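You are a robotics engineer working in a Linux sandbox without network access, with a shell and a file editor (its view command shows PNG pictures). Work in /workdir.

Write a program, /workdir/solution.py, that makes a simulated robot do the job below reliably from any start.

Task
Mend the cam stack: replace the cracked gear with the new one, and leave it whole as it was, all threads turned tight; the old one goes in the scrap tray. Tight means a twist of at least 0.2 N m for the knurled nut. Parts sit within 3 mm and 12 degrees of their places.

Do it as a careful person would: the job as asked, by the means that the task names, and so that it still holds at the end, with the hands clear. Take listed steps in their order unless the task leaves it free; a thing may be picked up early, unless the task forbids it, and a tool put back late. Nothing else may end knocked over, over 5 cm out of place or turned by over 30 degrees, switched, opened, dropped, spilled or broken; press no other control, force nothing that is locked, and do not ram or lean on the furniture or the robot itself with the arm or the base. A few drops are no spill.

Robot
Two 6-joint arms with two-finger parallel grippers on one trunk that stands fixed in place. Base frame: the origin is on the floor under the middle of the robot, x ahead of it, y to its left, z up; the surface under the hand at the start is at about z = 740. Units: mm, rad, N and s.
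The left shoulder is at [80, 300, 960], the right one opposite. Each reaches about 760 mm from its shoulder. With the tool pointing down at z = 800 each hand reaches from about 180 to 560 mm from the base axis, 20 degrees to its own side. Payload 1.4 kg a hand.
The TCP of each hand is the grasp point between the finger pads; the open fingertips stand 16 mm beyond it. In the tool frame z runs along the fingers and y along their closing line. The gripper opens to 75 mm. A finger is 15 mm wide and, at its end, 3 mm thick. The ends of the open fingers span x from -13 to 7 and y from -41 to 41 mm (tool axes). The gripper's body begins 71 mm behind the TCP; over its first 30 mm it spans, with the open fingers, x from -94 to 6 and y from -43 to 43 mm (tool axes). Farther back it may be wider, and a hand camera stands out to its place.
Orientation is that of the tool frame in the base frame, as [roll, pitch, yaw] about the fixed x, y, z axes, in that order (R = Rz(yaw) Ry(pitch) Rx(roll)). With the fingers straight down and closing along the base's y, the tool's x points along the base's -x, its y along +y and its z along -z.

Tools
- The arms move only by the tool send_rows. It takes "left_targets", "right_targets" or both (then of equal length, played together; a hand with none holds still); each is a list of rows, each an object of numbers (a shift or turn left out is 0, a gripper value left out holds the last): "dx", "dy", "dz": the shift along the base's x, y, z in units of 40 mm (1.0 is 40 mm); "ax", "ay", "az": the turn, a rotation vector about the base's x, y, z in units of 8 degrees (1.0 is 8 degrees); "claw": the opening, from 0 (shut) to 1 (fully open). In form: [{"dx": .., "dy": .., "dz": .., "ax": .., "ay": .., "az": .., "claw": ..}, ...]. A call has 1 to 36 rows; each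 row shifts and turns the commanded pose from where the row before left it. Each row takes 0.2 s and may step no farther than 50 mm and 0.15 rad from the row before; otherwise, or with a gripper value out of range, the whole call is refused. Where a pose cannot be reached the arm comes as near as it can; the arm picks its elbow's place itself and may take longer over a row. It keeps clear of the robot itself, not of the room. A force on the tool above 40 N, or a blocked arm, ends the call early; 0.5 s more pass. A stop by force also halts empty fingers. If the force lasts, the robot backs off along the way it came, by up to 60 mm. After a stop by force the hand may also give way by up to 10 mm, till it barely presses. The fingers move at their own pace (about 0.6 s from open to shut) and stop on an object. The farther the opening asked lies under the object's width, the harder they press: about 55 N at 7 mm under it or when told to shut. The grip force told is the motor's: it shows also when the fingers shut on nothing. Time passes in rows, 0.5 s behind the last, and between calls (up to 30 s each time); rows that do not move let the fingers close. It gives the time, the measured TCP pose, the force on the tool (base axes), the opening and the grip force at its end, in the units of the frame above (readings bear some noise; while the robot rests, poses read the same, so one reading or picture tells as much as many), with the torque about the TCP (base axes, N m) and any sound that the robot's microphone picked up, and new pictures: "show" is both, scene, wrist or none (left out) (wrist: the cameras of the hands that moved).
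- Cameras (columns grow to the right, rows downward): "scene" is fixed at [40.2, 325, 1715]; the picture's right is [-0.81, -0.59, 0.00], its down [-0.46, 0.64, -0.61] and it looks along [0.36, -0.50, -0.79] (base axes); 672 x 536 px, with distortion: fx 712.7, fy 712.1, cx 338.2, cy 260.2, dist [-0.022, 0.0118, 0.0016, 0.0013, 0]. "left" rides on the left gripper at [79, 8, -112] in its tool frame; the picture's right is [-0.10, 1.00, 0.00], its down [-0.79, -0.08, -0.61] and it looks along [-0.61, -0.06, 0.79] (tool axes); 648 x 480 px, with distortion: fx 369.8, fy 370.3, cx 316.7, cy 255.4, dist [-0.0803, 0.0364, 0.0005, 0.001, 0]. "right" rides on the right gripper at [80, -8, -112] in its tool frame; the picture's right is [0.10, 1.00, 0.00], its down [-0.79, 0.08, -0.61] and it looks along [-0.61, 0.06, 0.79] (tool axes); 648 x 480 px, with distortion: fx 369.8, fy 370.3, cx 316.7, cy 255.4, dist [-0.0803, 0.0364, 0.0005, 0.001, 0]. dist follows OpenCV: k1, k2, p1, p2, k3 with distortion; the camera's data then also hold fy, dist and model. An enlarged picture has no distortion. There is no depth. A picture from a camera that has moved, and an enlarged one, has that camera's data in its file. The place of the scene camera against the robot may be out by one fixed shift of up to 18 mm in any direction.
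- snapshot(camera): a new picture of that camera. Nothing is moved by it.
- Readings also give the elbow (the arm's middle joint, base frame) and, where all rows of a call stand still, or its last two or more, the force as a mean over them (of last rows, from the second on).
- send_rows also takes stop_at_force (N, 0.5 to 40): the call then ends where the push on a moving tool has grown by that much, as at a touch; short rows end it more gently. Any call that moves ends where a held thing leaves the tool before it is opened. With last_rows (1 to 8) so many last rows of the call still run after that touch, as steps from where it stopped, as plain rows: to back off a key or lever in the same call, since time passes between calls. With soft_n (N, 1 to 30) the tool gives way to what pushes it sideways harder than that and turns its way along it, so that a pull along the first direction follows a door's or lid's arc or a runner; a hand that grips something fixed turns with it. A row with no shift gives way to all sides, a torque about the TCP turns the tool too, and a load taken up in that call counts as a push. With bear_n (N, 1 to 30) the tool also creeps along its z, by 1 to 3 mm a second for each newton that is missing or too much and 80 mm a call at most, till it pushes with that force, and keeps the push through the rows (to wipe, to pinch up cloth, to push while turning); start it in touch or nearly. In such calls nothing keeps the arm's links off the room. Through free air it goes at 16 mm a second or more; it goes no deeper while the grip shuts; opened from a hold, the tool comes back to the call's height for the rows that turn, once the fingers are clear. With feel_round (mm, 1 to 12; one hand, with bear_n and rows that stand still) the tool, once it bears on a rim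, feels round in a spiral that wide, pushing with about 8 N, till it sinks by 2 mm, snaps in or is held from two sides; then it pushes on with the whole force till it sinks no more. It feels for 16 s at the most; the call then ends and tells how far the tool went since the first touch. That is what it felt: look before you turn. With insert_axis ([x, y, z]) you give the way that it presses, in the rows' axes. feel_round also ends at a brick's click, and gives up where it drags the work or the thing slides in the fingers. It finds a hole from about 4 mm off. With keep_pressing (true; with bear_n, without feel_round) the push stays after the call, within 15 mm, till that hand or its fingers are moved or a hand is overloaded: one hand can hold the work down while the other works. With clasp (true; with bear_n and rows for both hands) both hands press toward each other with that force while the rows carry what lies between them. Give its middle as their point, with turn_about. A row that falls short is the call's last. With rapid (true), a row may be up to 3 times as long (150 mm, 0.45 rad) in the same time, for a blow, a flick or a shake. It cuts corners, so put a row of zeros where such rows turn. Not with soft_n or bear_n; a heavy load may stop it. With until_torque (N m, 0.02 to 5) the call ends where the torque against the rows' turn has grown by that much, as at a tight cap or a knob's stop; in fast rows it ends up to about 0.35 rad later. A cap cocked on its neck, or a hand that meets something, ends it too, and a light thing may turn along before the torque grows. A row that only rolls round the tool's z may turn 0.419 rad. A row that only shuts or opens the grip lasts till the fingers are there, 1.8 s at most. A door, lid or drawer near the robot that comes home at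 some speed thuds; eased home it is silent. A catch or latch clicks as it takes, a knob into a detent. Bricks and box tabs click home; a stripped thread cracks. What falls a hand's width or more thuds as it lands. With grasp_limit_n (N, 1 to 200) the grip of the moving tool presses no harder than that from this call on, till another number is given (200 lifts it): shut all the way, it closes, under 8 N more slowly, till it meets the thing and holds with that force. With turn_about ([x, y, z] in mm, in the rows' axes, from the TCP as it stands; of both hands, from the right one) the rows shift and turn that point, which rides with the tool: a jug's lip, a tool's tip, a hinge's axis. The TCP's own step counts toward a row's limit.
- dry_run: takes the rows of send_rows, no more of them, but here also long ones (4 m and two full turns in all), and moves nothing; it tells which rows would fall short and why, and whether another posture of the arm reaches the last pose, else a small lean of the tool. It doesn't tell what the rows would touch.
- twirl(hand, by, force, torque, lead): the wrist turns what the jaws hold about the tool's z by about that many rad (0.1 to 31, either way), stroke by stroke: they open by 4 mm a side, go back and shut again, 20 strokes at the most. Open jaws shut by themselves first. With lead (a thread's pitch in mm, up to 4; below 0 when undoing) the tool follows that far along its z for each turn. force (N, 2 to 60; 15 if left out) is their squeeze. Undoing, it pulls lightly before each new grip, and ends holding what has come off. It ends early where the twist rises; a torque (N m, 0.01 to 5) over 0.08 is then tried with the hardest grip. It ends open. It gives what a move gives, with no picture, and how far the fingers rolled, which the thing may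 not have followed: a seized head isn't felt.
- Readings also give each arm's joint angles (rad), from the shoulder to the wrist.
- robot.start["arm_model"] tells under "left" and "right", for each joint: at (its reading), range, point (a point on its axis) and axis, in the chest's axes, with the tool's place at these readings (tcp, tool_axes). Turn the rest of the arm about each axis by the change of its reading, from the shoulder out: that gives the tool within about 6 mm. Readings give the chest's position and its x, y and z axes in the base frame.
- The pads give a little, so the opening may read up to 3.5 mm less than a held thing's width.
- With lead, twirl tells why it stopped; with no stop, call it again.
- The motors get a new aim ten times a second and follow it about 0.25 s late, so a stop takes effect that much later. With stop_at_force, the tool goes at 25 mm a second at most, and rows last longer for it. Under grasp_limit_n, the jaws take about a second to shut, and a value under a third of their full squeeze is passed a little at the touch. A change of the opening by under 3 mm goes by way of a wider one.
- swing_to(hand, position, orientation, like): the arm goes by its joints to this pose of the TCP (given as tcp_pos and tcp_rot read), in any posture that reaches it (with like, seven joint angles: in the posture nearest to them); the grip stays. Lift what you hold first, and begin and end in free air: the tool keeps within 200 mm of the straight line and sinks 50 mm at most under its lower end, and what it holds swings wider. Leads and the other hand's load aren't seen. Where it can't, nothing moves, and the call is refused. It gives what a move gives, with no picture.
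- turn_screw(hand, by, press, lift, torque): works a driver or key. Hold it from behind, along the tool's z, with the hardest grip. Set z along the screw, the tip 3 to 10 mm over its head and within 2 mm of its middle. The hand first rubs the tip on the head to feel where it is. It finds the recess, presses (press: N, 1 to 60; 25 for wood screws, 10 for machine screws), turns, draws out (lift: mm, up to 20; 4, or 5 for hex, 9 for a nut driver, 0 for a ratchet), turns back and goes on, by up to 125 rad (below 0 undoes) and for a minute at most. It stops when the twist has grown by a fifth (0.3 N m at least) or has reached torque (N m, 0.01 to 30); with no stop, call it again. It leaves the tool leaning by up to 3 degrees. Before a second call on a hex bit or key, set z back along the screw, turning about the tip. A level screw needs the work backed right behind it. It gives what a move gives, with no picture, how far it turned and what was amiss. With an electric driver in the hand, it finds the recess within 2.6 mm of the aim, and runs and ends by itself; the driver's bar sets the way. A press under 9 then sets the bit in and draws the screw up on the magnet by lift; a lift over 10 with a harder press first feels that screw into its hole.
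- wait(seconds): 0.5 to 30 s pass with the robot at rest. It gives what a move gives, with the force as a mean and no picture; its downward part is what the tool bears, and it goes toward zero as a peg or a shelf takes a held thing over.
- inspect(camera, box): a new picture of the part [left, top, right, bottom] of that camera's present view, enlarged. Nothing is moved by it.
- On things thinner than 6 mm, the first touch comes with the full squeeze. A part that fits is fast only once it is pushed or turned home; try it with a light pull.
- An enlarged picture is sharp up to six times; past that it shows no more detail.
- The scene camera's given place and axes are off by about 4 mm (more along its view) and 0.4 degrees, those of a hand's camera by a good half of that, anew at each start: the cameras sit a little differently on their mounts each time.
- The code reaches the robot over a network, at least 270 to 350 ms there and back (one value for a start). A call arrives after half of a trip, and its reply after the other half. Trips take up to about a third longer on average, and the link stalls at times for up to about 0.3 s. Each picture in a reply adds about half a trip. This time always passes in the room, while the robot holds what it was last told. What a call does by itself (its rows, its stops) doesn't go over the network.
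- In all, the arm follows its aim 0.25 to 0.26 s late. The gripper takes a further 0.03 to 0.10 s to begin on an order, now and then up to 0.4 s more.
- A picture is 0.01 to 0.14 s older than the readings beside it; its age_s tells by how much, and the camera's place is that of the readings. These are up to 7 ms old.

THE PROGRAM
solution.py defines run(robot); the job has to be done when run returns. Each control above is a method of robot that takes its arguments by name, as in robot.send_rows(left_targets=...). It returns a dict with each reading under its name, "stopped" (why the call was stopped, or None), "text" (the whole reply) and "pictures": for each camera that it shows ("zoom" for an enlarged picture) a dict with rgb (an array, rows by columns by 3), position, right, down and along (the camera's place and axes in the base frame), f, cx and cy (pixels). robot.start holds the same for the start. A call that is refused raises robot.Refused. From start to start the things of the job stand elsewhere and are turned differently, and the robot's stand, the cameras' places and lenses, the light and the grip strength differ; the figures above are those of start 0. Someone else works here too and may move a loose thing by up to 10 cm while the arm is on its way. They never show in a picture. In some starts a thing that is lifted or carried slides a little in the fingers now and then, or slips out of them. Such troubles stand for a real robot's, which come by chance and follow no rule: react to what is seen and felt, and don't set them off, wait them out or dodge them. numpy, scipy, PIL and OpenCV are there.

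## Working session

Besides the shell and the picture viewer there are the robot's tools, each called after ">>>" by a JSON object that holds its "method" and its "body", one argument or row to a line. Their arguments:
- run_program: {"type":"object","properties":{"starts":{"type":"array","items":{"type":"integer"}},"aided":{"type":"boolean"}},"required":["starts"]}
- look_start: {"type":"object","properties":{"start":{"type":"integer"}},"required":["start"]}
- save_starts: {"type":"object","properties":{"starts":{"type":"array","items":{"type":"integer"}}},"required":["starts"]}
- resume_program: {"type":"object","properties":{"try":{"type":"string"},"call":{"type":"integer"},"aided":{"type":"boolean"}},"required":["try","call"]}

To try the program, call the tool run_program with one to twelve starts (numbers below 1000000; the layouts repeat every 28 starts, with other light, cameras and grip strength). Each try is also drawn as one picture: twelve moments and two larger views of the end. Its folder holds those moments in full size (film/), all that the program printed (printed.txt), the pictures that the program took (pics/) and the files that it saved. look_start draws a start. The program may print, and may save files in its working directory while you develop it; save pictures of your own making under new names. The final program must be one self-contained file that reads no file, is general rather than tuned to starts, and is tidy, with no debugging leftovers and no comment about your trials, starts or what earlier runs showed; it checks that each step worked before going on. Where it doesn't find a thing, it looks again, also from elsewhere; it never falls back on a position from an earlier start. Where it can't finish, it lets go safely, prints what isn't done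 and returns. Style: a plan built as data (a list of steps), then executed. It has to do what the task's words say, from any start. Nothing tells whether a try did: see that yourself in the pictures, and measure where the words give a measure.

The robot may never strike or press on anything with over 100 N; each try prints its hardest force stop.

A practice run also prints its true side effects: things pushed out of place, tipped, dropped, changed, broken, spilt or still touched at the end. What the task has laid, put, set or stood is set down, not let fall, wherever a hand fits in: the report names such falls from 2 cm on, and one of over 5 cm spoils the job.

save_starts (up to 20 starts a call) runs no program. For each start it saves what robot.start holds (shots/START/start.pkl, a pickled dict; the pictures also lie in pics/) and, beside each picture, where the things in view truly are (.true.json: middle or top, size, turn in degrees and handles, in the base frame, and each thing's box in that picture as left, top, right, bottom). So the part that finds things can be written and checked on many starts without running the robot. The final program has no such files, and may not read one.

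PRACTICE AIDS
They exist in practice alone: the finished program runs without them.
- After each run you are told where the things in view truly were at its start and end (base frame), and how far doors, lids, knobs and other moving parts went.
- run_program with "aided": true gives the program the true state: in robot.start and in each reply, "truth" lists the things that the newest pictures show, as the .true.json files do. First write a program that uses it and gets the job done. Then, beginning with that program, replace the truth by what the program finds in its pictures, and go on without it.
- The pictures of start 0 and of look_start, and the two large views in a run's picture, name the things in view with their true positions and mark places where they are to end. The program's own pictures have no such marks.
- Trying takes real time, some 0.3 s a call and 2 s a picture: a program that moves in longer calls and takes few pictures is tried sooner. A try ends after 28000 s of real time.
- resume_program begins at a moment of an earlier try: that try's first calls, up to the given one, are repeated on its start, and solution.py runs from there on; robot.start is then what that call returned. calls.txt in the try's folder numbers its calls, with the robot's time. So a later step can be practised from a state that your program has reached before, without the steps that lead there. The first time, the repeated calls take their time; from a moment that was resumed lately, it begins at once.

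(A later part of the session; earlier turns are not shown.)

```bash
cd /workdir; cat src/e_job.py
```

```text
# ---------------------------------------------------------------- the job

WORLD = np.eye(4)
HEADING, STEEP = -35, 33
HEADINGS = range(-100, 150, 5)
LEANS = (-33, 41)
HOVER = TABLE + 50
IDLE_PLACE = np.array([300.0, 340.0, 1030.0])
SQUEEZE, HARDEST = 35, 200
TIGHT, SLIPPING = 0.38, 0.3     # N m at the wrist: enough at once, and enough if weak fingers slip at it for long
# How well a thing's pose is known: mm along x, y and z, then rad about them.
RESTING = (30, 30, 0.3, 0.005, 0.005, 1)
THREADED = (0.4, 0.4, 0.3, 0.005, 0.005, 1)
CLIMBING = (0.25, 0.25, 3, 0.01, 0.01, 1)
PERCHED = (3, 3, 0.3, 0.02, 0.02, 1)
HELD = (0.4, 0.4, 1, 0.015, 0.015, 1)
SPOTS = sorted(((x, y) for x in range(-204, 69, 17) for y in range(-229, 170, 17)),
               key=lambda p: np.hypot(p[0] + 68, p[1] + 110))
SIGHTINGS = [((-70, 0, 940), 0, 5), ((-20, 20, 905), -45, 10), ((-10, -20, 905), 70, 8), ((0, 0, 900), 110, 10)]
LOOKOUTS = [(x, y, heading) for x in (-200, -100, 10) for y, heading in ((-190, -15), (90, 15))]


@dataclass(eq=False)
class Part:
    """A thing of the job: what it may be, the height of its top on the stack, and where it was last seen.
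    A cam that had to be searched for counts as upturned until its arrow is seen."""
    shapes: list
    seat: float = None
    X: np.ndarray = None
    lost: bool = False
    upturned: bool = False

    @property
    def shape(self):
        return self.shapes[0]

    @property
    def on_shaft(self):
        return not self.lost and np.hypot(*self.X[:2, 3]) < 8

    @property
    def depth(self):
        """How far down its wall the fingertips go."""
        return 9 if self.shape is NUT else 7.5 if self.upturned else min(0.53 * self.shape.height, 6.5)

    def held_well(self, depth):
        """Deep enough to hold; on the stack, not so deep that the next cam would come along."""
        return 2.7 < depth < self.shape.height - (2.6 if self.on_shaft and self.shape in CAMS else 0.5)

    @property
    def opening(self):
        return 2 * self.shape.radius + 15


def shaft(above):
    """The bodies of what sticks out of a part whose top is at this height."""
    pieces = ((SHOULDER, tube(6.4, above, SHOULDER)), (KEY_TOP, box((-9.3, -5), (-2.3, 2.3), (above + 1, KEY_TOP))),
              (STUD_TOP - 1, tube(4.3, max(above, SHOULDER), STUD_TOP)))
    return [body for top, body in pieces if above < top]


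def less_shaft(view, X):
    return view.without(WORLD, shaft(X[2, 3] if np.hypot(*X[:2, 3]) < 8 else BOSS))


def spare_stud(T):
    """T, or so much higher that the gripper's underside stays off the stud."""
    return raised(T, max(0, UNDERSIDE + 2 - apply(inv(T), (0, 0, STUD_TOP))[2]))


def clearance(points, X, half, radius, top, wall=np.inf):
    """How far the points keep from an upright block with round corners, which is hollow if it has a wall."""
    P = apply(inv(X), points)
    d = abs(P[:, :2]) - half
    outside = norm(np.maximum(d, 0), axis=1) + np.minimum(d.max(1), 0) - radius
    return np.max([outside, -wall - outside, P[:, 2] - top], axis=0).min()


def stack_hides(X, T):
    """Whether the stack stands between X and the camera of the hand at T."""
    line = np.linspace(X[:3, 3], apply(T, MOUNT[:3, 3]), 20)
    return ((norm(line[:, :2], axis=1) < 45) & (line[:, 2] < STUD_TOP + 15)).any()


def about(A, B, mm, degrees):
    d = offset(A, B)
    return norm(d[:3]) < mm and norm(d[3:]) < rad(degrees)


class Job:
    def __init__(self, robot):
        self.arm = Arm(robot)
        stacked = lambda shapes, seat: Part(list(shapes), seat, flat(0, 0, seat))
        self.old, self.plate, self.nut = stacked([OLD_GEAR], 790), stacked([PLATE], 858), stacked([NUT], 872.5)
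        self.cams = [stacked(CAMS, seat) for seat in range(800, 851, 10)]
        self.new, self.tray = Part([NEW_GEAR], 790, WORLD, True), Part([TRAY], None, WORLD, True)
        self.parts = [self.old, self.new, *self.cams, self.plate, self.nut, self.tray]
        self.held = self.grip = None
        self.lean, self.askew = 10, False

    # ------------------------------------------------------------ seeing

    def top(self):
        return max((p for p in self.parts if p.on_shaft and p is not self.held), key=lambda p: p.X[2, 3], default=None)

    def placed(self, skip=None):
        """The things known to lie on the table."""
        return [p for p in self.parts if not (p.lost or p.on_shaft or p is self.held or p is skip)]

    def measure(self, view, shape, X, spread, reach=8, turned=None):
        """Where a thing is that should be at X to within spread, or None. What stands still also teaches the arm."""
        view = less_shaft(view, X)
        guess, score = spot_part(view, shape, X, reach, turned or shape.swing)
        if score < 0.27:
            return None
        if shape is TRAY:
            return guess
        fit = fit_part(view, shape, guess)
        loose = spread in (HELD, RESTING)
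        if fit.share < 0.45 or fit.count < 55 or not (loose or about(X, fit.X, 7, 180)):
            return None
        X = X @ flat(0, 0, 0, yaw_of(inv(X) @ fit.X))
        if spread is not HELD:
            self.arm.learn(view, fit, X, spread)
        return blend(X, spread, fit, loose)

    def less_stack(self, view):
        top = self.top()
        return view.without(WORLD, [tube(26, BASE_TOP + 10, top.X[2, 3] if top else BOSS), *shaft(BOSS), *WORM])

    def sight_base(self, view, reach=0):
        X = flat(0, 0, BASE_TOP)
        guess, score = spot_base(view, X, reach) if reach else (X, 1)
        fit = fit_base(view if reach else self.less_stack(view), guess)
        if score > 0.2 and fit.count > 25 and fit.share > 0.45:
            self.arm.learn(view, fit, X, np.r_[[0.2] * 3, [0.001] * 3], trusted=True)
            return True

    def sight(self):
        """Look, and correct the grip and the arm by what shows. Returns the view less the hand and its load."""
        view = self.arm.view()
        if self.held:
            shape, X = self.held.shape, self.arm.tool() @ self.grip
            seen = self.measure(view, shape, X, HELD)
            if seen is None:
                seen = self.measure(view, shape, X, HELD, 16, 180)
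            if seen is not None:
                X, self.grip = seen, inv(self.arm.tool()) @ seen
            view = view.without(X, [shape.body])
        self.sight_base(view)
        return view

    def seen(self, view, part, guesses, spread, reach=8, turned=None):
        """Whether the part shows at the best of these poses. If so, note where, and for a cam, which one it is."""
        options = [(shape, X) for shape in part.shapes for X in guesses]
        shape, X = options[0]
        if len(options) > 1:
            scores = [spot_part(less_shaft(view, X), shape, X, reach, turned or shape.swing)[1] for shape, X in options]
            shape, X = options[np.argmax(scores)]
            if len(part.shapes) > 1 and max(scores) < 0.48:
                return False
        X = self.measure(view, shape, X, spread, reach, turned)
        if X is not None:
            part.X, part.lost = X, False
            for cam in self.cams:
                cam.shapes = [other for other in cam.shapes if (other is shape) == (cam is part)]
        return X is not None

    def seen_again(self, view, part, turned=180):
        """Whether the part is still about where it was."""
        if not part.on_shaft:
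            return self.seen(self.less_stack(view), part, [part.X], RESTING, 14, turned)
        if part.shape is not NUT and abs(part.X[2, 3] - part.seat) < 2:
            return self.seen(view, part, [flat(0, 0, part.seat)], THREADED)
        return self.seen(view, part, [flat(0, 0, part.X[2, 3], yaw_of(part.X))], CLIMBING)

    def seen_on_shaft(self, part):
        """Look for a part at every height where it can come to rest on the shaft."""
        self.travel(hand_at((0, 0, 900), HEADING, self.lean))
        seat = min(part.seat - part.shape.height, THREAD_TOP)
        feet = [foot for foot in (seat, seat + 8, KEY_TOP, SHOULDER, THREAD_TOP, STUD_TOP) if foot >= seat]
        return self.seen(self.sight(), part, [flat(0, 0, foot + part.shape.height) for foot in feet], CLIMBING, 6, 180)

    def find(self, part):
        """Search from here, then from places ever farther from where the part was last."""
        shape, ruled_out = part.shape, [box((-300, 400), (KIT_BORDER + 40, 700), [TABLE])]
        part.lost = True
        if part.X[2, 3] > BOSS and np.hypot(*part.X[:2, 3]) < 40 and self.seen_on_shaft(part):
            return
        part.upturned = shape in CAMS
        lookouts = sorted(LOOKOUTS, key=lambda p: np.hypot(p[0] + 40 - part.X[0, 3], p[1] - part.X[1, 3]))
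        for lookout in (None, *lookouts):
            if lookout:
                self.travel(hand_at((*lookout[:2], 930), lookout[2], self.lean))
            known = [apply(p.X, p.shape.body) for p in self.placed(self.tray)]
            view = self.less_stack(self.sight()).without(WORLD, ruled_out + known * (part is self.nut))
            X = flat(*apply(view.T, (0, 0, 0.8 * (view.T[2, 3] - TABLE)))[:2], TABLE + shape.height)
            spots = [spot_nut(view, X, 200) if s is NUT else spot_part(view, s, X, 200, 180) for s in part.shapes]
            X, score = max(spots, key=lambda spot: spot[1])
            if score > 0.35:
                if self.seen_lying(X) if part is self.nut else self.seen_close_up(part, X):
                    return
                ruled_out.append(apply(X, shape.body))
        raise Trouble(f"the {shape.name} is nowhere to be seen")

    def close_up(self, shape, X, heading, lean):
        """A look at what lies at X, from as near to that heading and lean as the hand can get; or None."""
        options = ((abs(h - heading) + 4 * abs(tilt - lean) + 50 * k, T)
                   for h in HEADINGS[::2] for tilt in (self.lean, 2, 22, 33, 39)
                   for k, T in enumerate(self.facing(hand_axes(h, tilt), shape, X)) if not stack_hides(X, T))
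        T = self.choose(options)
        if T is not None:
            self.travel(T, None if self.held else OPEN)
            return self.less_stack(self.sight())

    def seen_close_up(self, part, X):
        view = self.close_up(part.shape, X, 0, self.lean)
        return view is not None and self.seen(view, part, [X], RESTING, 25, 180)

    def seen_lying(self, X):
        """Tell how the nut lies near X, from a flat look and a steep one."""
        scores = 0
        for heading, lean in ((50, 39), (-30, 2)):
            view = self.close_up(NUT, X, heading, lean)
            if view is None:
                return False
            more, poses = zip(*lies_of_nut(view, X))
            scores += np.array(more)
        if scores.max() > 0.25:
            self.nut.X, self.nut.lost = poses[np.argmax(scores)], False
        return not self.nut.lost

    def facing(self, R, shape, X):
        """Poses of the hand with these axes, near to far, from which a thing at X shows just past the fingertips."""
        sight = (130 + 1.3 * shape.radius) * np.array([0, -0.42, 1])
        return [pose(X[:3, 3] - R @ apply(self.arm.mount, far * sight), R) for far in (1, 1.15, 1.35, 1.6, 1.9)]

    # ------------------------------------------------------------ moving

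    def room(self, points, skip=None):
        """How far these points keep from the known things."""
        blocks = [(WORLD, (0, 0), 27, STUD_TOP), (flat(8, 0, 0), (45, 62), 0, BASE_TOP),
                  (flat(36, 0, 0), (9, 55), 0, POST_TOP)]
        for part in self.placed(skip):
            X, top = flat(*part.X[:2, 3], 0, yaw_of(part.X)), part.X[2, 3]
            blocks.append((X, TRAY.rim.max(0)[:2] - 8, 8, top, 3) if part is self.tray else
                          (X, (0, 0), part.shape.radius, top))
        return min((points[:, 1] - RIGHT_BORDER).min(), *(clearance(points, *block) for block in blocks))

    def outline(self, gap):
        """Points on the hand, its camera and its load, in the tool's frame."""
        cuts = np.reshape(fingers(gap), (-1, 2, 2, 3))
        load = apply(self.grip, self.held.shape.body) if self.held else np.zeros((0, 3))
        return np.r_[np.linspace(cuts[:, 0], cuts[:, 1], 3).reshape(-1, 3), HAND_BODY, load]

    def choose(self, options, gap=OPEN, skip=None):
        """The cheapest of these (cost, pose) that the hand can take, or None. Want of room adds to the cost."""
        outline, best, least = self.outline(gap), None, np.inf
        for cost, T in sorted(options, key=lambda option: option[0]):
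            if cost < least and self.arm.reaches(T):
                room = self.room(apply(T, outline), skip)
                cost += 20 * max(0, 7 - room)
                if room > 1 and cost < least:
                    best, least = T, cost
        return best

    def check(self, stopped):
        if self.held and self.arm.gap < 2 * self.held.shape.radius - 11:
            part, self.held = self.held, None
            part.X, part.lost = self.arm.tool() @ self.grip, True
            raise Trouble(f"the {part.shape.name} slipped from the fingers")
        if stopped:
            raise Trouble(stopped)

    def travel(self, goal, gap=None):
        """Up, across at the least height that clears all things, and down; the fingers move while it is up."""
        arm = self.arm
        start, outline = arm.tool(), np.r_[self.outline(arm.gap), self.outline(gap or arm.gap)]
        outline = outline[outline[:, 2] > -180]
        for height in np.arange(HOVER, 960, 12):
            ends = [arm.eased(raised(T, max(0, height - tip_height(T)))) for T in (start, goal)]
            up, over = (arm.true(q, arm.x) for q in ends)
            count = int(max(norm(offset(up, over)[:3]) / 40, norm(offset(up, over)[3:]) / 0.13)) + 1
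            if all(self.room(apply(arm.true(q, arm.x), outline)) > 7 for q in np.linspace(*ends, 4 * count + 1)):
                break
        rise = int(abs(up[2, 3] - start[2, 3]) / 30) + 1
        way = [arm.reading(between(start, up, (k + 1) / rise)) for k in range(rise)]
        self.check(arm.send(way + [arm.links.forward(q) for q in np.linspace(*ends, count + 1)[1:]]))
        if gap and abs(gap - arm.gap) > 2:
            self.check(arm.send([gap]))
        self.check(arm.glide(arm.true(arm.eased(goal), arm.x), 25))

    def settle(self, goal, within=1.0, tries=3, step=8):
        """Go to the goal by the readings. Returns how far the hand stays off it."""
        for _ in range(tries):
            if norm(self.arm.miss(goal) * (1, 1, 0.8)) < within:
                break
            self.check(self.arm.glide(goal, step))
        return self.arm.miss(goal)

    def release(self):
        part, self.held = self.held, None
        part.X = self.arm.tool() @ self.grip
        self.check(self.arm.send([part.opening]))

    # ------------------------------------------------------------ taking and placing

    def grasp_for(self, part):
        """The hand's pose on a part, so that it will have the usual heading when the keyway faces the key."""
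< truncated lines 312-476 >
...lf.held.upturned else (HEADING, self.lean)
        for x, y in SPOTS:
            if self.room(np.array([(x, y, TABLE)])) > 39 and all(np.hypot(x - u, y - v) > 50 for u, v in taken):
                later = hand_at((x, y, TABLE + 5), heading, lean)
                if self.arm.reaches(later) and self.room(apply(later, self.outline(OPEN))) > 7:
                    yield x, y

    def park(self):
        """Set the held part down on a free spot of the mat, turned for an easy grip later."""
        wanted = heading_of(inv(self.grip)) if self.held is not self.nut else HEADING
        taken = []
        for x, y in self.free_spots(taken):
            spot = flat(x, y, TABLE)
            T = self.choose((abs(wrap(h - wanted)), self.held_at(x, y, TABLE, h)) for h in HEADINGS)
            if T is not None:
                if is_free(self.preview(T, NEW_GEAR, spot), spot, 35):
                    return self.set_down(self.held_at(x, y, TABLE, heading_of(T)), TABLE)
                taken.append((x, y))
        raise Trouble("there is no free spot on the mat")

    def into_tray(self):
        """The hand's pose that rests the held part in the tray: in the middle and level, if the arm reaches."""
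        options = ((abs(h) + 4 * np.hypot(x, y) + 8 * abs(tilt),
                    self.held_at(*apply(self.tray.X, (x, y, 0))[:2], TRAY_FLOOR, h, tilt))
                   for x in (0, -18, 18) for y in (0, -10, 10) for tilt in (0, 4, 8, 12, -8, -16)
                   for h in range(-60, 91, 15))
        return self.choose(options, self.held.opening)

    def in_tray(self, part):
        inside = TRAY.rim.max(0)[:2] - 20
        return not (part.lost or self.tray.lost) and (abs(apply(inv(self.tray.X), part.X[:3, 3])[:2]) < inside).all()

    def threading_pose(self, foot, yaw=0):
        """The hand's pose that holds the part on the shaft's axis with its foot at this height."""
        heading = heading_of(inv(self.grip)) if self.held is not self.nut else HEADING
        return self.held_at(0, 0, foot, heading + yaw)

    def grip_suits(self):
        T = self.threading_pose(STUD_TOP + 7)
        return abs(heading_of(T) - HEADING) < 27 and self.arm.reaches(T) and -T[2, 2] > np.cos(rad(25))

    def align(self, foot, yaw=0):
        """Bring the held part over the shaft's axis, by sight."""
        for _ in range(4):
            view, top = self.sight(), self.top()
            if top:
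                self.seen_again(view, top)
            goal = self.threading_pose(foot, yaw)
            if norm(self.arm.miss(goal) * (1, 1, 0.3)) < 0.7 and about(goal, self.arm.tool(), 5, 2):
                break
            self.check(self.arm.glide(goal, 5))
            self.settle(goal, 0.6)

    def lower_past(self, edge, foot):
        """Lower the held part's foot past an edge of the shaft. Returns the yaw at which it went."""
        part = self.held
        for yaw in (0, 0, 7, -7, 0, 14, -14) if edge == KEY_TOP else (0,) * 6:
            if self.settle(self.threading_pose(foot, yaw), 1.5, 2, 5)[2] > -3:
                return yaw
            view = self.arm.view()
            self.sight_base(view.without(self.arm.tool() @ self.grip, [part.shape.body]))
            X = self.arm.tool() @ self.grip
            if abs(X[2, 3] - part.shape.height - edge) < 2.5:
                X = self.measure(view, part.shape, raised(X, edge + part.shape.height - X[2, 3]), PERCHED)
                self.grip = self.grip if X is None else inv(self.arm.tool()) @ X
            self.settle(self.threading_pose(edge + 4), 1)
            self.align(edge + 3)
        self.draw_off()
        self.park()
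        raise Trouble(f"the {part.shape.name} does not go onto the shaft")

    # ------------------------------------------------------------ turning the nut

    def sweep(self):
        """The lean, and the first and last heading, of the widest stroke about the stud."""
        runs = []
        for lean in (8, 11, 5, 14):
            free = "".join("x" if all(self.arm.reaches(hand_at((0, 0, z), h, lean)) for z in (861, 879)) else " "
                           for h in HEADINGS)
            run = max(free.split(" "), key=len)
            first = HEADINGS[free.index(run)]
            runs.append((min(len(run), 34), -abs(lean - 8), lean, first, first + 5 * len(run) - 5))
        return max(runs)[2:]

    def close_on_nut(self, heading, lean, force):
        """Turn the open hand back to this heading, look at the nut and grip it."""
        arm, nut = self.arm, self.nut

        def grasp(heading, above=0):
            return hand_at((0, 0, max(nut.X[2, 3] - nut.depth, SHOULDER + 6.5) + above), heading, lean)

        if norm(arm.miss(grasp(heading_of(arm.tool())))) < 14:
            headings = np.linspace(heading_of(arm.tool()), heading, 11)
            self.check(arm.send([nut.opening, *(arm.reading(grasp(h, 3)) for h in headings)], rapid=True))
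        else:
            self.travel(grasp(heading, nut.depth + 12), nut.opening)
        nut.lost = not self.seen_again(self.sight(), nut)
        if nut.lost:
            raise Trouble("the nut is not to be seen")
        self.settle(grasp(heading), 1.5, 4)
        self.check(arm.shut(force))
        if abs(arm.gap - 25) > 4:
            raise Trouble("the fingers missed the nut")

    def stroke(self, first, last, lean, push, **options):
        """Turn the gripped nut from one heading to the other, following its thread."""
        arm = self.arm
        height = tip_height(arm.tool()) - push
        headings = np.linspace(first, last, int(abs(last - first) / (20 if options.get("rapid") else 8)) + 2)[1:]
        way = [hand_at((0, 0, height + PITCH * (h - first) / 360), h, lean) for h in headings]
        return arm.send([arm.reading(T) for T in way], **options)

    # ------------------------------------------------------------ the steps

    def make_room(self):
        """The other hand only has to keep out of the way."""
        robot = self.arm.robot
        shift = (IDLE_PLACE - robot.start[IDLE_HAND + "_tcp_pos"]) / 40 / 10
        reply = robot.send_rows(**{IDLE_HAND + "_targets": [dict(zip(("dx", "dy", "dz"), shift.tolist()))] * 10})
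        if norm(IDLE_PLACE - reply[IDLE_HAND + "_tcp_pos"]) > 50:
            print("The idle hand did not get all the way aside.")

    def survey(self):
        """Find the stack, and learn the arm's errors from several sides of it."""
        arm = self.arm
        for place in (None, (-60, 0), (-60, -120), (-60, 120), (-160, 0)):
            if place:
                self.travel(hand_at((*place, 960), 0, 15))
            if self.sight_base(arm.view(), 200):
                break
        else:
            raise Trouble("the stack is nowhere to be seen")
        count = 0
        for sighting in SIGHTINGS:
            self.travel(hand_at(*sighting))
            view = arm.view()
            count += bool(self.sight_base(view, 40)) + bool(self.sight_base(view))
            self.seen(view, self.nut, [flat(0, 0, self.nut.seat)], THREADED)
        if count < 5:
            raise Trouble("the stack's base is not to be seen")
        self.lean = next((lean for lean in (10, 13, 16) if arm.reaches(hand_at((0, 0, 892), HEADING, lean - 1))), 19)

    def unscrew(self):
        """Turn the nut up stroke by stroke; near the thread's end, pull lightly to feel whether it is free."""
        arm, nut = self.arm, self.nut
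        if nut.lost:
            self.find(nut)
        if self.held or not nut.on_shaft:
            return
        lean, first, last = self.sweep()
        for count in range(25):
            seated = nut.X[2, 3] < nut.seat + 1
            self.close_on_nut(first, lean, 35 if seated else 15)
            grip = inv(arm.tool()) @ nut.X
            self.stroke(first, last, lean, -1, **({"until_torque": 1.5} if seated else {"rapid": True}))
            nut.X = raised(nut.X, PITCH * (heading_of(arm.tool()) - first) / 360)
            if nut.X[2, 3] > THREAD_TOP + NUT.height - 2.5 or count > 15:
                height, aim = arm.tool()[2, 3], arm.aim
                arm.send([raised(aim, by) for by in (4, 8, 13)])
                if arm.tool()[2, 3] > height + 4 and arm.gap > 20:
                    self.held, self.grip = nut, grip
                    return self.draw_off()
                arm.send([aim])
        raise Trouble("the nut does not come off")

    def set_aside(self, part):
        self.take(part)
        self.park()

    def scrap(self, part):
        tray = self.tray
        if not self.held and self.in_tray(part):
            return
        self.take(part)
        for _ in range(4):
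            if tray.lost:
                self.find(tray)
            X, T = tray.X, self.into_tray()
            if T is None:
                self.park()
                raise Trouble("the tray is out of reach")
            tray.lost = not self.seen_again(self.preview(T, TRAY, X), tray)
            T = self.into_tray()
            if T is not None and not tray.lost and about(X, tray.X, 10, 20):
                self.set_down(T, TRAY_FLOOR)
                break
        if self.held or not self.in_tray(part):
            raise Trouble(f"the {part.shape.name} is not in the tray")

    def fit(self, part):
        """Thread a part onto the shaft and lower it to its seat; the nut, to the start of the thread."""
        seat = THREAD_TOP if part is self.nut else part.seat - part.shape.height
        for _ in range(4):
            self.take(part)
            if self.grip_suits() and not part.upturned:
                break
            self.park()
            if part.upturned:
                self.turn_cam_over(part)
        else:
            raise Trouble(f"no grip on the {part.shape.name} suits the shaft")
        self.travel(self.threading_pose(STUD_TOP + 9))
        self.align(STUD_TOP + 4)
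        yaw = 0
        for edge in (STUD_TOP, SHOULDER, KEY_TOP):
            if edge > seat:
                yaw = self.lower_past(edge, max(edge - 6, seat))
        self.settle(spare_stud(self.threading_pose(seat - 1, yaw)), 1.5, 2)
        self.release()
        self.check(self.arm.glide(raised(self.arm.tool(), 14)))
        part.X = flat(0, 0, seat + part.shape.height)
        if not self.seen(self.sight(), part, [part.X], CLIMBING) or abs(part.X[2, 3] - part.shape.height - seat) > 2:
            part.lost = True
            raise Trouble(f"the {part.shape.name} is not on its seat")

    def ease_round(self, last):
        """Turn the gripped nut on in small steps, never backward. Returns whether it came to stand fast."""
        arm, twists = self.arm, [0]
        while arm.gap > 20 and heading_of(arm.tool()) > last:
            step = 2 if arm.twist > TIGHT / 2 else 6
            aim = arm.true(arm.links.inverse(arm.aim), arm.x)
            self.check(arm.send([arm.reading(flat(0, 0, -PITCH * step / 360, -step) @ aim)]))
            twists.append(arm.twist)
            if arm.twist > TIGHT:
                self.check(arm.send([]))
            if arm.twist > TIGHT or min(twists[-6:]) > SLIPPING:
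                return True
        return False

    def tighten(self):
        """Spin the nut down with a light grip; near the plate, turn it by feel."""
        arm, nut = self.arm, self.nut
        if nut.lost:
            self.find(nut)
        if self.held or not nut.on_shaft:
            self.fit(nut)
        lean, last, first = self.sweep()
        for _ in range(30):
            near = nut.X[2, 3] < nut.seat + 0.5
            self.close_on_nut(first, lean, HARDEST if near else 12)
            if not near:
                self.stroke(first, last + 10, lean, 2, rapid=True)
            elif self.ease_round(last + 10):
                return self.check(arm.send([nut.opening]))
            nut.X = raised(nut.X, PITCH * (heading_of(arm.tool()) - first) / 360)
        raise Trouble("the nut does not get tight")

    def check_stack(self):
        """A nut that has dragged the plate round does not hold, and it leaves the top cams askew."""
        cam = self.cams[-1]
        self.travel(hand_at((0, 0, cam.seat + 17), HEADING, self.lean), cam.opening)
        view = self.sight().without(WORLD, [apply(flat(0, 0, p.seat), p.shape.body) for p in (self.plate, self.nut)])
        guess, _ = spot_part(view, cam.shape, flat(0, 0, cam.seat), 4, 24)
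        fit = fit_part(view, cam.shape, flat(0, 0, cam.seat, yaw_of(guess)))
        if fit.count < 55:
            raise Trouble("the top cam is not to be seen")
        self.askew = abs(yaw_of(fit.X)) > 9.5 or yaw_of(fit.X) < yaw_of(cam.X) - 4
        cam.X = flat(0, 0, cam.seat, yaw_of(fit.X))

    def withdraw(self):
        self.travel(hand_at((-150, -60, 930), 0, self.lean), OPEN)

    def recover(self):
        """After a trouble: empty fingers open, so that nothing is dragged along."""
        if not self.held:
            self.arm.send([68])


def strip(job):
    return [("unscrew the nut", job.unscrew),
            ("set the nut aside", job.set_aside, job.nut),
            ("set the pressure plate aside", job.set_aside, job.plate),
            *((f"set cam {k + 1} aside", job.set_aside, cam) for k, cam in reversed(list(enumerate(job.cams))))]


def build(job):
    return [*((f"fit cam {k + 1}", job.fit, cam) for k, cam in enumerate(job.cams)),
            ("fit the pressure plate", job.fit, job.plate),
            ("put the nut on", job.fit, job.nut),
            ("tighten the nut", job.tighten),
            ("check the stack", job.check_stack)]


def plan(job):
    """The steps in their order: (what it does, the method, its arguments)."""
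    return [("move the other hand aside", job.make_room),
            ("find the stack", job.survey),
            ("find the new gear", job.find, job.new),
            ("find the scrap tray", job.find, job.tray),
            *strip(job),
            ("scrap the cracked gear", job.scrap, job.old),
            ("fit the new gear", job.fit, job.new),
            *build(job)]


def attempt(job, name, step, *arguments):
    for _ in range(8):
        try:
            step(*arguments)
            return True
        except Trouble as trouble:
            print(f"{name}: {trouble}")
            job.recover()
    return False


def execute(job, steps):
    """Do the steps in their order. Returns the names of those that are not done."""
    for k, step in enumerate(steps):
        if not attempt(job, *step):
            return [name for name, *_ in steps[k:]]
    return []


def run(robot):
    job = Job(robot)
    undone = execute(job, plan(job))
    for _ in range(2):
        if job.askew and not undone:
            print("The cams were dragged askew, so the stack is built anew.")
            undone = execute(job, strip(job) + build(job))
    if job.held:
        attempt(job, "let go", job.park)
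    attempt(job, "clear the hand", job.withdraw)
    if undone or job.askew:
        print("Not done:", "; ".join(undone or ["set the cams straight under a tight nut"]))
    else:
        print("The cam stack is mended.")
```

```bash
cd /workdir; sed -n 305,480p src/e_job.py
```

```text
        part.X = self.arm.tool() @ self.grip
        self.check(self.arm.send([part.opening]))

    # ------------------------------------------------------------ taking and placing

    def grasp_for(self, part):
        """The hand's pose on a part, so that it will have the usual heading when the keyway faces the key."""
        yaw = yaw_of(part.X)
        X = flat(*part.X[:3, 3], yaw) if part.on_shaft else part.X

        def grasp(heading, lean):
            return X @ hand_at((0, 0, -part.depth), heading - yaw, lean)

        if part.on_shaft:
            T = grasp(HEADING, self.lean)
            return spare_stud(grasp(0, STEEP) if part is self.old or T[2, 3] < spare_stud(T)[2, 3] - 2.5 else T)
        wanted = HEADING + (0 if part is self.nut or part.upturned else yaw)
        usual = STEEP if part is self.old else self.lean
        options = ((abs(wrap(h - wanted)) + 4 * abs(lean - usual), grasp(h, lean))
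                   for h in HEADINGS for lean in range(usual % 4, 42, 4))
        T = self.choose(options, part.opening, part)
        if T is None:
            raise Trouble(f"the hand cannot get at the {part.shape.name}")
        return T

    def take(self, part):
        arm = self.arm
        if self.held is part:
            return
        looked = False
        for _ in range(7):
            if part.lost:
                self.find(part)
            if part is self.nut and tilt_of(part.X) > 30:
                self.turn_nut_over()
                continue
            T = self.grasp_for(part)
            hover = raised(T, part.depth + 14 if part.on_shaft else HOVER - TABLE - 10)
            if looked and about(hover, arm.tool(), 9, 12):
                break
            self.travel(hover, part.opening)
            view = self.sight()
            looked = self.seen_again(view, part)
            part.lost = not looked
            part.upturned = part.upturned and arrow_contrast(view, part.X) < 0.38
        else:
            raise Trouble(f"the {part.shape.name} is not where it seemed to be")
        self.settle(T, 1.3, 5)
        self.check(arm.shut(SQUEEZE))
        if abs(arm.gap - 2 * part.shape.radius + 2) > 7:
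            part.lost = True
            raise Trouble(f"the fingers missed the {part.shape.name}")
        self.seen_again(self.sight(), part, part.shape.swing)
        if not part.held_well(-apply(inv(part.X) @ arm.tool(), TIP)[2]):
            raise Trouble(f"the fingers came to the wrong height on the {part.shape.name}")
        self.held, self.grip = part, inv(arm.tool()) @ part.X
        if part.on_shaft:
            self.draw_off()

    def turn_nut_over(self):
        """Grip the tumbled nut across its head and swing it as far toward upright as the hand can lean."""
        arm, nut = self.arm, self.nut
        tilt, facing = tilt_of(nut.X), np.degrees(np.arctan2(nut.X[1, 2], nut.X[0, 2]))
        ways = [(h, 1) for h in HEADINGS] + [(h, -1) for h in HEADINGS] if tilt > 150 else [
            (wrap(facing), 1), (wrap(facing + 180), -1)]

        def grasp(heading, lean):
            T = hand_at(apply(nut.X, (0, 0, -NUT.wall / 2)), heading, lean) @ flat(0, 0, 7)
            return raised(T, max(0, TABLE + 1.5 - apply(T, self.outline(nut.opening))[:, 2].min()))

        def swung(lean, way):
            return np.clip(lean + way * tilt, *LEANS)

        options = [(abs(h - 25) / 10 + max(lean, 0) / 3 - abs(swung(lean, way) - lean), grasp(h, lean), h, lean, way)
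                   for h, way in ways for lean in np.linspace(*LEANS, 8)]
        T = self.choose((option[:2] for option in options), nut.opening, nut)
        if T is None:
            raise Trouble("the hand cannot get at the tumbled nut")
        heading, lean, way = next(option[2:] for option in options if option[1] is T)
        self.travel(raised(T, 35), nut.opening)
        lies = lies_of_nut(self.less_stack(self.sight()), nut.X, 12)
        score, X = max(lies, key=lambda lie: lie[1][:3, 2] @ nut.X[:3, 2])
        nut.X = X if score > 0.04 else nut.X
        self.settle(grasp(heading, lean), 1.3, 4)
        nut.lost = True
        self.check(arm.shut(SQUEEZE))
        if abs(arm.gap - 25) > 4:
            raise Trouble("the fingers missed the tumbled nut")
        self.held, self.grip = nut, inv(arm.tool()) @ nut.X
        try:
            lowered = (raised(T, TABLE + 1 - apply(T, self.outline(arm.gap))[:, 2].min())
                       for spot, _ in zip(self.free_spots(), range(12))
                       for T in (hand_at((*spot, TABLE), h, swung(lean, way)) for h in HEADINGS[::3]))
            T = self.choose((abs(heading_of(T)) + k / 3, T) for k, T in enumerate(lowered))
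            T = arm.tool() if T is None else T
            self.travel(raised(T, 20))
            self.settle(T, 1.5, 2)
            self.release()
        finally:
            self.held = None
        self.check(arm.glide(raised(T, 45), 20))

    def turn_cam_over(self, cam):
        """Stand the upturned cam on its edge, grip it anew, and tip it on until it falls the right way up."""
        arm = self.arm

        def by_corners(spot, height, heading, lean):
            return hand_at((*spot, TABLE + height), heading, lean) @ flat(-4, 0, 4)

        def close_at(T):
            self.settle(T, 1.3, 3)
            self.check(arm.shut(SQUEEZE))
            self.held, self.grip = cam, inv(arm.tool()) @ cam.X
            self.check(None)

        lying = self.choose(((abs(h - 25), by_corners(cam.X[:2, 3], 4, h, 45)) for h in HEADINGS), cam.opening, cam)
        cam.lost = True
        options = [(k + abs(h - 25) / 10, by_corners(spot, 22, h, -43), spot, h)
                   for k, spot in enumerate(self.free_spots()) for h in HEADINGS[::3]]
        standing = self.choose((option[:2] for option in options), cam.opening)
        if lying is None or standing is None:
            raise Trouble(f"there is no room to turn the {cam.shape.name} over")
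        spot, heading = next(option[2:] for option in options if option[1] is standing)
        self.travel(raised(lying, 35), cam.opening)
        self.sight()
        close_at(raised(lying, -1.5))
        self.travel(raised(standing, 15))
        self.settle(raised(standing, -1.5), 1.5, 2)
        self.release()
        close_at(hand_at((*spot, TABLE + 14), heading, 0))
        self.settle(hand_at((*spot, TABLE + 16), heading, -40), 1.5, 2)
        self.release()
        self.check(arm.glide(raised(standing, 45), 20))

    def draw_off(self):
        """Lift the held part off the shaft."""
        part, T = self.held, self.arm.tool()
        X = T @ self.grip
        goal = flat(-X[0, 3], -X[1, 3], STUD_TOP + 9 + part.shape.height - X[2, 3]) @ T
        self.check(self.arm.glide(goal, 9))
        if self.arm.miss(goal)[2] > 4 and self.settle(goal)[2] > 4:
            self.release()
            part.lost = True
            raise Trouble(f"the {part.shape.name} sticks on the shaft")

    def held_at(self, x, y, floor, heading, tilt=0):
        """The hand's pose, with that heading, that rests the part on this floor, level or tilted by more lean."""
        shape = self.held.shape
        X = flat(x, y, floor + shape.height + shape.radius * abs(np.sin(rad(tilt))), heading)
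        return X @ pose(R=euler((0, -tilt, 0))) @ flat(0, 0, 0, -heading_of(inv(self.grip))) @ inv(self.grip)

    def preview(self, T, shape, X):
        """Go where the camera sees past the load to X, with the hand turned as in T, and look."""
        views = self.facing(T[:3, :3], shape, X)
        views += [raised(view, 40) for view in reversed(views)]
        best = self.choose(((50 * k, view) for k, view in enumerate(views)), self.arm.gap)
        self.travel(raised(T, 80) if best is None else best)
        return self.less_stack(self.sight())

    def set_down(self, T, floor):
        part = self.held
        self.travel(raised(T, 25))
        if self.settle(raised(T, -1), 1.5, 2)[2] < -6:
            raise Trouble(f"the {part.shape.name} meets something")
        self.release()
        part.X = flat(*part.X[:2, 3], floor + part.shape.height, yaw_of(part.X))
        self.check(self.arm.glide(raised(T, 40), 20))
        part.lost = not self.seen_again(self.sight(), part)

    def free_spots(self, taken=()):
        """Places on the mat with room for a part, and for the hand that takes it up again."""
        heading, lean = (25, 45) if self.held and self.held.upturned else (HEADING, self.lean)
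        for x, y in SPOTS:
            if self.room(np.array([(x, y, TABLE)])) > 39 and all(np.hypot(x - u, y - v) > 50 for u, v in taken):
                later = hand_at((x, y, TABLE + 5), heading, lean)
                if self.arm.reaches(later) and self.room(apply(later, self.outline(OPEN))) > 7:
```

```bash
cd /workdir; cat src/d_arm.py; ls runs | tail -30; cat dev/harness.py
```

```text
# ---------------------------------------------------------------- the arm

HAND, IDLE_HAND = "right", "left"
TIP = np.array([0, 0, 16.0])


class Trouble(Exception):
    """Something went wrong that a new attempt may mend."""


def hand_at(p, heading, lean):
    """The tool's pose with the middle of the fingertips at p."""
    R = hand_axes(heading, lean)
    return pose(p - R @ TIP, R)


def raised(T, by):
    return flat(0, 0, by) @ T


def tip_height(T):
    return apply(T, TIP)[2]


def heading_of(T):
    return wrap(yaw_of(T) + 180)


class Arm:
    """One arm, moved in the stack's frame. From its pictures it learns how its readings err.

    The errors x are those of a Kalman filter. For each joint: an offset, a slope and a bow over its
    angle, its play, and a rest that fades as it moves. Then the shift to the stack's frame, and a
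    nudge to the camera's mount."""
    MIDDLE = rad([25, 40, 70, 70, 90, 30])
    SPREAD = np.r_[0.03, 0.03, 0.04, 0.04, 0.02, 0.02, [0.02] * 5, 0.01, [0.015] * 5, 0.01,
                   0.002, 0.001, 0.001, 0.001, 0.002, 0.002, [0.002] * 6, 200, 200, 2, [0.4] * 3, [0.003] * 3]
    REST = slice(24, 30)
    STICKING = np.array([1.2, 6.0, 3.0, 1.8, 2.0, 2.8]) / 1000

    def __init__(self, robot):
        self.robot, self.links = robot, Links(robot.start, HAND)
        self.x, self.P = np.zeros(len(self.SPREAD)), np.diag(self.SPREAD ** 2)
        self.x[18], self.x[30:32] = -0.004, (-450, 100)
        self.q, self.side, self.strain = self.MIDDLE, np.zeros(6), np.zeros(6)
        self.note(robot.start)
        self.aim = self.read
        picture = robot.start["pictures"][HAND]
        self.balance = colour_balance(picture["rgb"])
        view = View(picture, self.balance)
        self.told_mount, self.mount = inv(self.read) @ view.T, fit_mount(view)

    def note(self, reply):
        self.gap, self.twist = reply[HAND + "_finger_gap"], reply[HAND + "_torque"][2]
        self.read = pose(reply[HAND + "_tcp_pos"], euler(np.degrees(reply[HAND + "_tcp_rot"])))
        self.passed(self.links.inverse(self.read))

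    def passed(self, q):
        fade = np.exp(-norm(q - self.q) / 0.5)
        self.side, self.q = np.clip(self.side + (q - self.q) / 0.004, -1, 1), q
        self.x[self.REST] *= fade
        self.P[self.REST] *= fade
        self.P[:, self.REST] *= fade
        self.P[self.REST, self.REST] += np.diag(self.SPREAD[self.REST] ** 2) * (1 - fade ** 2)

    def errors(self, q, x):
        d = q - self.MIDDLE
        terms = [np.ones(6), np.r_[d[:5], np.sin(d[5])], np.r_[d[:5] ** 2, 1 - np.cos(d[5])], self.side, np.ones(6)]
        return (terms * x[:30].reshape(5, 6)).sum(0)

    def true(self, q, x):
        return pose(x[30:33]) @ self.links.forward(q + self.errors(q, x))

    def tool(self):
        return self.true(self.q, self.x)

    def camera(self, x):
        return nudged(self.true(self.q, x) @ self.mount, x[33:])

    def joints(self, T):
        """What the joints read when the tool truly is at T."""
        q = self.links.inverse(pose(-self.x[30:33]) @ T)
        return q - self.errors(q - self.errors(q, self.x), self.x)

    def reading(self, T):
        return self.links.forward(self.joints(T))

    def reaches(self, T):
        """Within the joints' ranges and clear of the trunk, which needs more room the more the tool leans."""
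        q = self.joints(T)
        read = self.links.forward(q)
        nearest = np.interp(180 - tilt_of(read), (0, 10, 33, 45), (228, 286, 332, 356))
        return self.links.margin(q) > 4 and apply(read, TIP)[0] > nearest

    def eased(self, T):
        """The joints for T; where that is too far off, the tool leans outward about its tips."""
        tip = apply(T, TIP)
        x, y, _ = tip - self.links.base - self.x[30:33]
        for lean in rad(np.arange(0, 31, 3)):
            q = self.joints(pose(tip, turn(lean * np.array([y, -x, 0]) / np.hypot(x, y))) @ pose(-tip) @ T)
            if np.array_equal(q[1:4], self.links.within(q)[1:4]):
                break
        return self.links.within(q)

    def view(self):
        view = View(self.robot.snapshot(camera=HAND)["pictures"][HAND], self.balance)
        self.read = view.T @ inv(self.told_mount)
        self.passed(self.links.inverse(self.read))
        view.T = self.camera(self.x)
        pieces = [np.r_[a, b] for cuts in fingers(self.gap) for a, b in zip(cuts, cuts[1:])]
        return view.without(self.tool(), [*pieces, box((-100, 12), (-70, 70), (UNDERSIDE + 1, -90))])

    def learn(self, view, fit, X, spread, trusted=False):
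        """Take in that a thing which stands at X, to within spread, was seen as in this fit."""
        seen = inv(view.T) @ fit.X

        def miss(x):
            return offset(X, self.camera(x) @ seen)

        y, J = miss(self.x), jacobian(miss, self.x, self.SPREAD / 1000)
        S = J @ self.P @ J.T + 2 * fit.cov + np.diag(np.square(spread))
        surprise = y @ np.linalg.solve(S, y)
        if surprise < 18 or trusted:
            gain = self.P @ J.T @ inv(S * max(1, surprise / 16))
            self.x, self.P = self.x - gain @ y, self.P - gain @ J @ self.P
            view.T[:] = self.camera(self.x)
            fit.X = view.T @ seen

    def send(self, way, **options):
        """Lead the aim along a way of poses as read and of openings. Returns why it stopped, if it did."""
        rows, passes = [], []
        for T in way:
            if np.isscalar(T):
                rows.append({"claw": min(T / OPEN, 1.0)})
                continue
            q = self.links.within(self.links.inverse(T))
            T = self.links.forward(q)
            shift, swing = T[:3, 3] - self.aim[:3, 3], turn_of(T[:3, :3] @ self.aim[:3, :3].T)
            count = int(max(norm(shift) / 48, norm(swing) / (0.42 if options.get("rapid") else 0.145))) + 1
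            row = dict(zip(("dx", "dy", "dz", "ax", "ay", "az"), (np.r_[shift / 40, swing / rad(8)] / count).tolist()))
            rows += [row] * count
            passes.append(q)
            self.strain = np.clip(self.strain + (q - self.links.inverse(self.aim)) / self.STICKING, -1, 1)
            self.aim = T
        rows.append({})
        for first in range(0, len(rows), 36):
            reply = self.robot.send_rows(**{HAND + "_targets": rows[first:first + 36]}, **options)
            stopped = reply["stopped"] or next((key for key in reply if "out of reach" in key), None)
            if stopped:
                self.note(reply)
                self.aim, self.strain = self.read, np.zeros(6)
                return stopped
        for q in passes[:-2]:
            self.passed(q)
        self.note(reply)
        creep = self.read[:3, 3] - self.links.forward(self.resting())[:3, 3]
        self.aim = pose(0.12 * np.clip(creep, -3, 3)) @ self.aim

    def resting(self):
        """Where the aim should leave the joints. The robot's own aim creeps, so each move corrects this one."""
        return self.links.inverse(self.aim) - self.STICKING * self.strain

    def glide(self, goal, step=10.0):
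        """Straight to the goal, by step mm a row. The joints stick, so each is aimed somewhat beyond it."""
        q = self.joints(goal)
        need = np.clip((q - self.q) / 0.002, -1, 1)
        lead = self.links.inverse(self.aim) - self.q + self.STICKING * (need - abs(need) * self.strain)
        beyond = offset(self.links.forward(q), self.links.forward(q + lead))
        end = self.links.forward(q + lead / max(1, norm(beyond[:3]) / 16, norm(beyond[3:]) / 0.05))
        count = int(norm(end[:3, 3] - self.aim[:3, 3]) / step) + 1
        return self.send([between(self.aim, end, (k + 1) / count) for k in range(count)])

    def shut(self, force):
        """Let the strain off the joints first, or the jolt of the grip would shift the hand."""
        return self.send([self.links.forward((self.resting() + self.q) / 2), 0], grasp_limit_n=force)

    def miss(self, goal):
        return goal[:3, 3] - self.tool()[:3, 3]
037_start215
037_start222
037_start224
037_start225
037_start226
037_start227
038_start103
038_start211
038_start212
038_start215
038_start228
038_start229
038_start230
038_start99
039_start103
039_start211
039_start212
039_start215
039_start228
039_start229
039_start230
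039_start231
040_start211
040_start212
040_start215
040_start228
040_start229
040_start230
040_start231
040_start232


# ================================================================ dev harness
import pickle, time, io, base64, sys, types, traceback, contextlib, zlib
np.set_printoptions(precision=2, suppress=True, linewidth=220)
LOG = []
DEV = dict(truth=None, c=None, pic=0, t0=time.time(), time=0)
SHAPES = {s.name: s for s in (*CAMS, OLD_GEAR, NEW_GEAR, PLATE, NUT, TRAY)}
def _e(X): return '%s %s' % (X[:3, 3].round(1), Rotation.from_matrix(X[:3, :3]).as_euler('xyz', degrees=True).round(1))
def _h(T): return 'tip %s h %.1f lean %.1f' % (apply(T, TIP).round(1), heading_of(T), np.degrees(np.arccos(-T[2, 2])))
class Rec:
    def __init__(s, robot):
        s.r = robot; s.start = robot.start; s.Refused = robot.Refused; s._log('start', {}, robot.start)
    def _log(s, name, kw, r):
        d = {k: v for k, v in r.items() if k != 'pictures' and not k.startswith('left_')}
        d['pictures'] = {c: {k: v for k, v in p.items() if k != 'rgb'} for c, p in r.get('pictures', {}).items()}
        for c, p in r.get('pictures', {}).items():
            if c == HAND or c == 'zoom': cv2.imwrite('i%04d.png' % len(LOG), p['rgb'][:, :, ::-1]); DEV['pic'] = len(LOG)
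        if r.get('truth'): DEV['truth'] = r['truth']
        DEV['time'] = r.get('time', DEV['time'])
        if DEV['c'] is None and r.get('truth'):
            DEV['c'] = np.array([t for t in r['truth'] if t['name'] == 'cracked gear'][0]['centre']) * [1, 1, 0]
        LOG.append(dict(name=name, kw=kw, r=d, wall=time.time()))
        if 'out of reach' in r.get('text', ''): print('!!!!! OUT OF REACH', r['text'][:300])
    def __getattr__(s, name):
        def f(**kw):
            r = getattr(s.r, name)(**kw); s._log(name, kw, r); return r
        return f
def _wrap(owner, name, after):
    f = getattr(owner, name) if isinstance(owner, type) else owner[name]
    def g(*a, **k):
        r = f(*a, **k); after(r, *a, **k); return r
    setattr(owner, name, g) if isinstance(owner, type) else owner.__setitem__(name, g)
def _send(r, arm, way, **o):
    gap = next((w for w in way if np.isscalar(w)), None)
    x = LOG[-1]['r']
    print('  %d t%.0f send n%d %s %s -> %s lead %s gap %.1f F %s Mz %.2f %s' % (len(LOG) - 1, DEV['time'], len(LOG[-1]['kw'].get(HAND + '_targets', [])), '' if gap is None else 'claw %.0f' % gap, o or '', _h(arm.tool()),
          (arm.aim[:3, 3] - arm.read[:3, 3]).round(1), arm.gap, np.round(x[HAND + '_ft_force']), arm.twist, r or ''))
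_wrap(Arm, 'send', _send)
def _view(r, arm):
    LOG[-1]['cam'] = r.T; LOG[-1]['tool'] = arm.tool(); LOG[-1]['gap'] = arm.gap; LOG[-1]['balance'] = arm.balance; print('  %d look' % (len(LOG) - 1))
_wrap(Arm, 'view', _view)
_learn = Arm.learn
def learn(arm, view, fit, X, spread, trusted=False):
    a = arm.tool(); y = offset(X, fit.X); _learn(arm, view, fit, X, spread, trusted); b = arm.tool()
    print('       learn%s y %s %s n %d share %.2f tip moved %s %s' % (' base' if trusted else '', y[:3].round(1), np.degrees(y[3:5]).round(1), fit.count, fit.share, (apply(b, TIP) - apply(a, TIP)).round(1), 'REJECTED' if np.allclose(a, b, atol=1e-9) else ''))
Arm.learn = learn
def _spot(r, view, shape, X, reach, turned): DEV['spot'] = r[1]; reach >= 40 and print('     wide', shape.name, _e(r[0]), '%.2f' % r[1])
_wrap(globals(), 'spot_part', _spot)
def _fit(r, *a): DEV['fit'] = r
_wrap(globals(), 'fit_part', _fit)
def _base(r, *a): (r.count > 10 and (r.count <= 25 or r.share <= .45)) and print('       weak base', r.count, '%.2f' % r.share)
_wrap(globals(), 'fit_base', _base)
_wrap(globals(), 'spot_base', lambda r, *a: print('     spot base', r[0][:2, 3], '%.2f' % r[1]))
def _lies(r, *a):
    t = [t for t in DEV['truth'] or [] if t['name'] == 'knurled nut']; LOG[-1]['lies'] = a[1]
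    print('     lies', *('%.2f tilt %.0f az %.0f;' % (s, tilt_of(X), np.degrees(np.arctan2(X[1, 2], X[0, 2]))) for s, X in sorted(r, key=lambda o: -o[0])[:4]), 'up %.2f down %.2f' % (r[0][0], r[1][0]),
          t and DEV['c'] is not None and 'TRUE tilt %s off %s' % (t[0]['tilt'], (apply(max(r, key=lambda o: o[0])[1], (0, 0, -7.5)) + DEV['c'] - t[0]['centre']).round(1)))
_wrap(globals(), 'lies_of_nut', _lies)
_wrap(globals(), 'spot_nut', lambda r, *a: print('     wide nut', r[0][:2, 3], '%.2f' % r[1]))
_wrap(globals(), 'is_free', lambda r, v, X, R: print('     free', X[:2, 3], r))
def _truth(shape, X):
    if not DEV['truth'] or DEV['c'] is None: return ''
    name = 'pattern cam' if shape in CAMS else 'scrap' if shape is TRAY else shape.name
    ts = [t for t in DEV['truth'] if t['name'] == name]
    if not ts: return ''
    if shape is TRAY: return 'TRUE off %s yaw %.0f' % ((X[:2, 3] - ts[0]['top'][:2] + DEV['c'][:2]).round(1), wrap(2 * (yaw_of(X) - ts[0]['yaw'])) / 2)
    m = apply(X, (0, 0, -shape.height / 2)) + DEV['c']; t = min(ts, key=lambda t: norm(m - t['centre']))
    return 'TRUE off %s yaw %.0f tilt %s' % ((m - t['centre']).round(1), wrap(yaw_of(X) - t['yaw'] - 90), t['tilt'])
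def _measure(r, job, view, shape, X, spread, *a):
    f = DEV.pop('fit', None); LOG[-1].setdefault('measures', []).append((shape.name, X, spread, a, r))
    kind = {HELD: 'held', RESTING: 'rest', THREADED: 'thr', CLIMBING: 'climb'}.get(tuple(spread), 'other')
    print('     %s %s spot %.2f %s %s' % (shape.name, kind, DEV['spot'], '' if f is None else 'n %d share %.2f' % (f.count, f.share), 'NONE at ' + _e(X) if r is None else _e(r) + ' d ' + str((r[:3, 3] - X[:3, 3]).round(1)) + ' ' + _truth(shape, r)))
_wrap(Job, 'measure', _measure)
class _P(pickle.Pickler):
    def persistent_id(s, o):
        if isinstance(o, Shape): return o.name
        if isinstance(o, Rec): return 'robot'
        if isinstance(o, type) and o.__name__ in ('Job', 'Arm', 'Part', 'Links'): return o.__name__
    def reducer_override(s, o):
        if isinstance(o, (_Job, Arm, Part, Links)): return object.__new__, (type(o),), o.__dict__
        return NotImplemented
def _dump(job, k):
    b = io.BytesIO(); _P(b, 2).dump((job, k, DEV['c']))
    print(k, len(LOG) - 1, base64.b64encode(zlib.compress(b.getvalue())).decode(), file=open('state.txt', 'a'))
def _load(robot):
    class U(pickle.Unpickler):
        def persistent_load(s, n): return robot if n == 'robot' else SHAPES.get(n) or globals()[n]
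    return U(io.BytesIO(zlib.decompress(base64.b64decode(STATE)))).load()
_attempt, _run, _plan, _Job = attempt, run, plan, Job
def _tr():
    t = DEV['truth'] or []
    xs = sorted([x for x in t if x['name'] in ('knurled nut', 'pressure plate', 'pattern cam', 'new gear', 'cracked gear') and norm(np.array(x['centre'][:2]) - DEV['c'][:2]) < 10], key=lambda x: -x['centre'][2])
    return ' '.join('%d' % x['yaw'] for x in xs) + ' xyz ' + ' '.join('%d,%d,%d' % tuple(np.array(x['centre']) - DEV['c']) for x in xs[:4])
_wrap(Job, 'stroke', lambda r, *a, **k: print('     S', _tr()))
_wrap(Job, 'check_stack', lambda r, job: print('CHECK', job.askew, '%.1f' % yaw_of(DEV['fit'].X), _tr()))
_wrap(Job, 'tighten', lambda r, *a, **k: print('TIGHT', _tr()))
def attempt(job, name, step, *a):
    names = [s[0] for s in _plan(job)]; k = names.index(name) if name in names else -1
    print('=== %d %s  call %d t %.0f wall %.0f' % (k, name, len(LOG) - 1, DEV['time'], time.time() - DEV['t0'])); _dump(job, k); pickle.dump(LOG, open('log.pkl', 'wb'))
    if k == STOP: raise SystemExit
    return _attempt(job, name, step, *a)
def run(robot):
    global Job, plan
    with open('out.txt', 'w', buffering=1) as fh, contextlib.redirect_stdout(fh):
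        try:
            robot = Rec(robot)
            if STATE:
                job, k, DEV['c'] = _load(robot)
                k = k if 0 <= k < 25 else 23; job.askew = False; job.arm.note(robot.start)
                Job = lambda robot: job; plan = lambda job: _plan(job)[k:]
                _run(robot)
            else: _run(robot)
        except SystemExit: pass
        except Exception: traceback.print_exc(file=fh)
        print('END t %.0f wall %.0f' % (DEV['time'], time.time() - DEV['t0'])); pickle.dump(LOG, open('log.pkl', 'wb'))
    for l in open('out.txt'):
        if not l.startswith((' ', '===')): print(l.rstrip())
_wrap(Part, 'held_well', lambda r, p, d: print('     DEPTH %.1f' % d, p.shape.name, 'shaft' if p.on_shaft else 'mat', r))
_wrap(Job, 'ease_round', lambda r, *a, **k: print('     E', r, _tr()))
```

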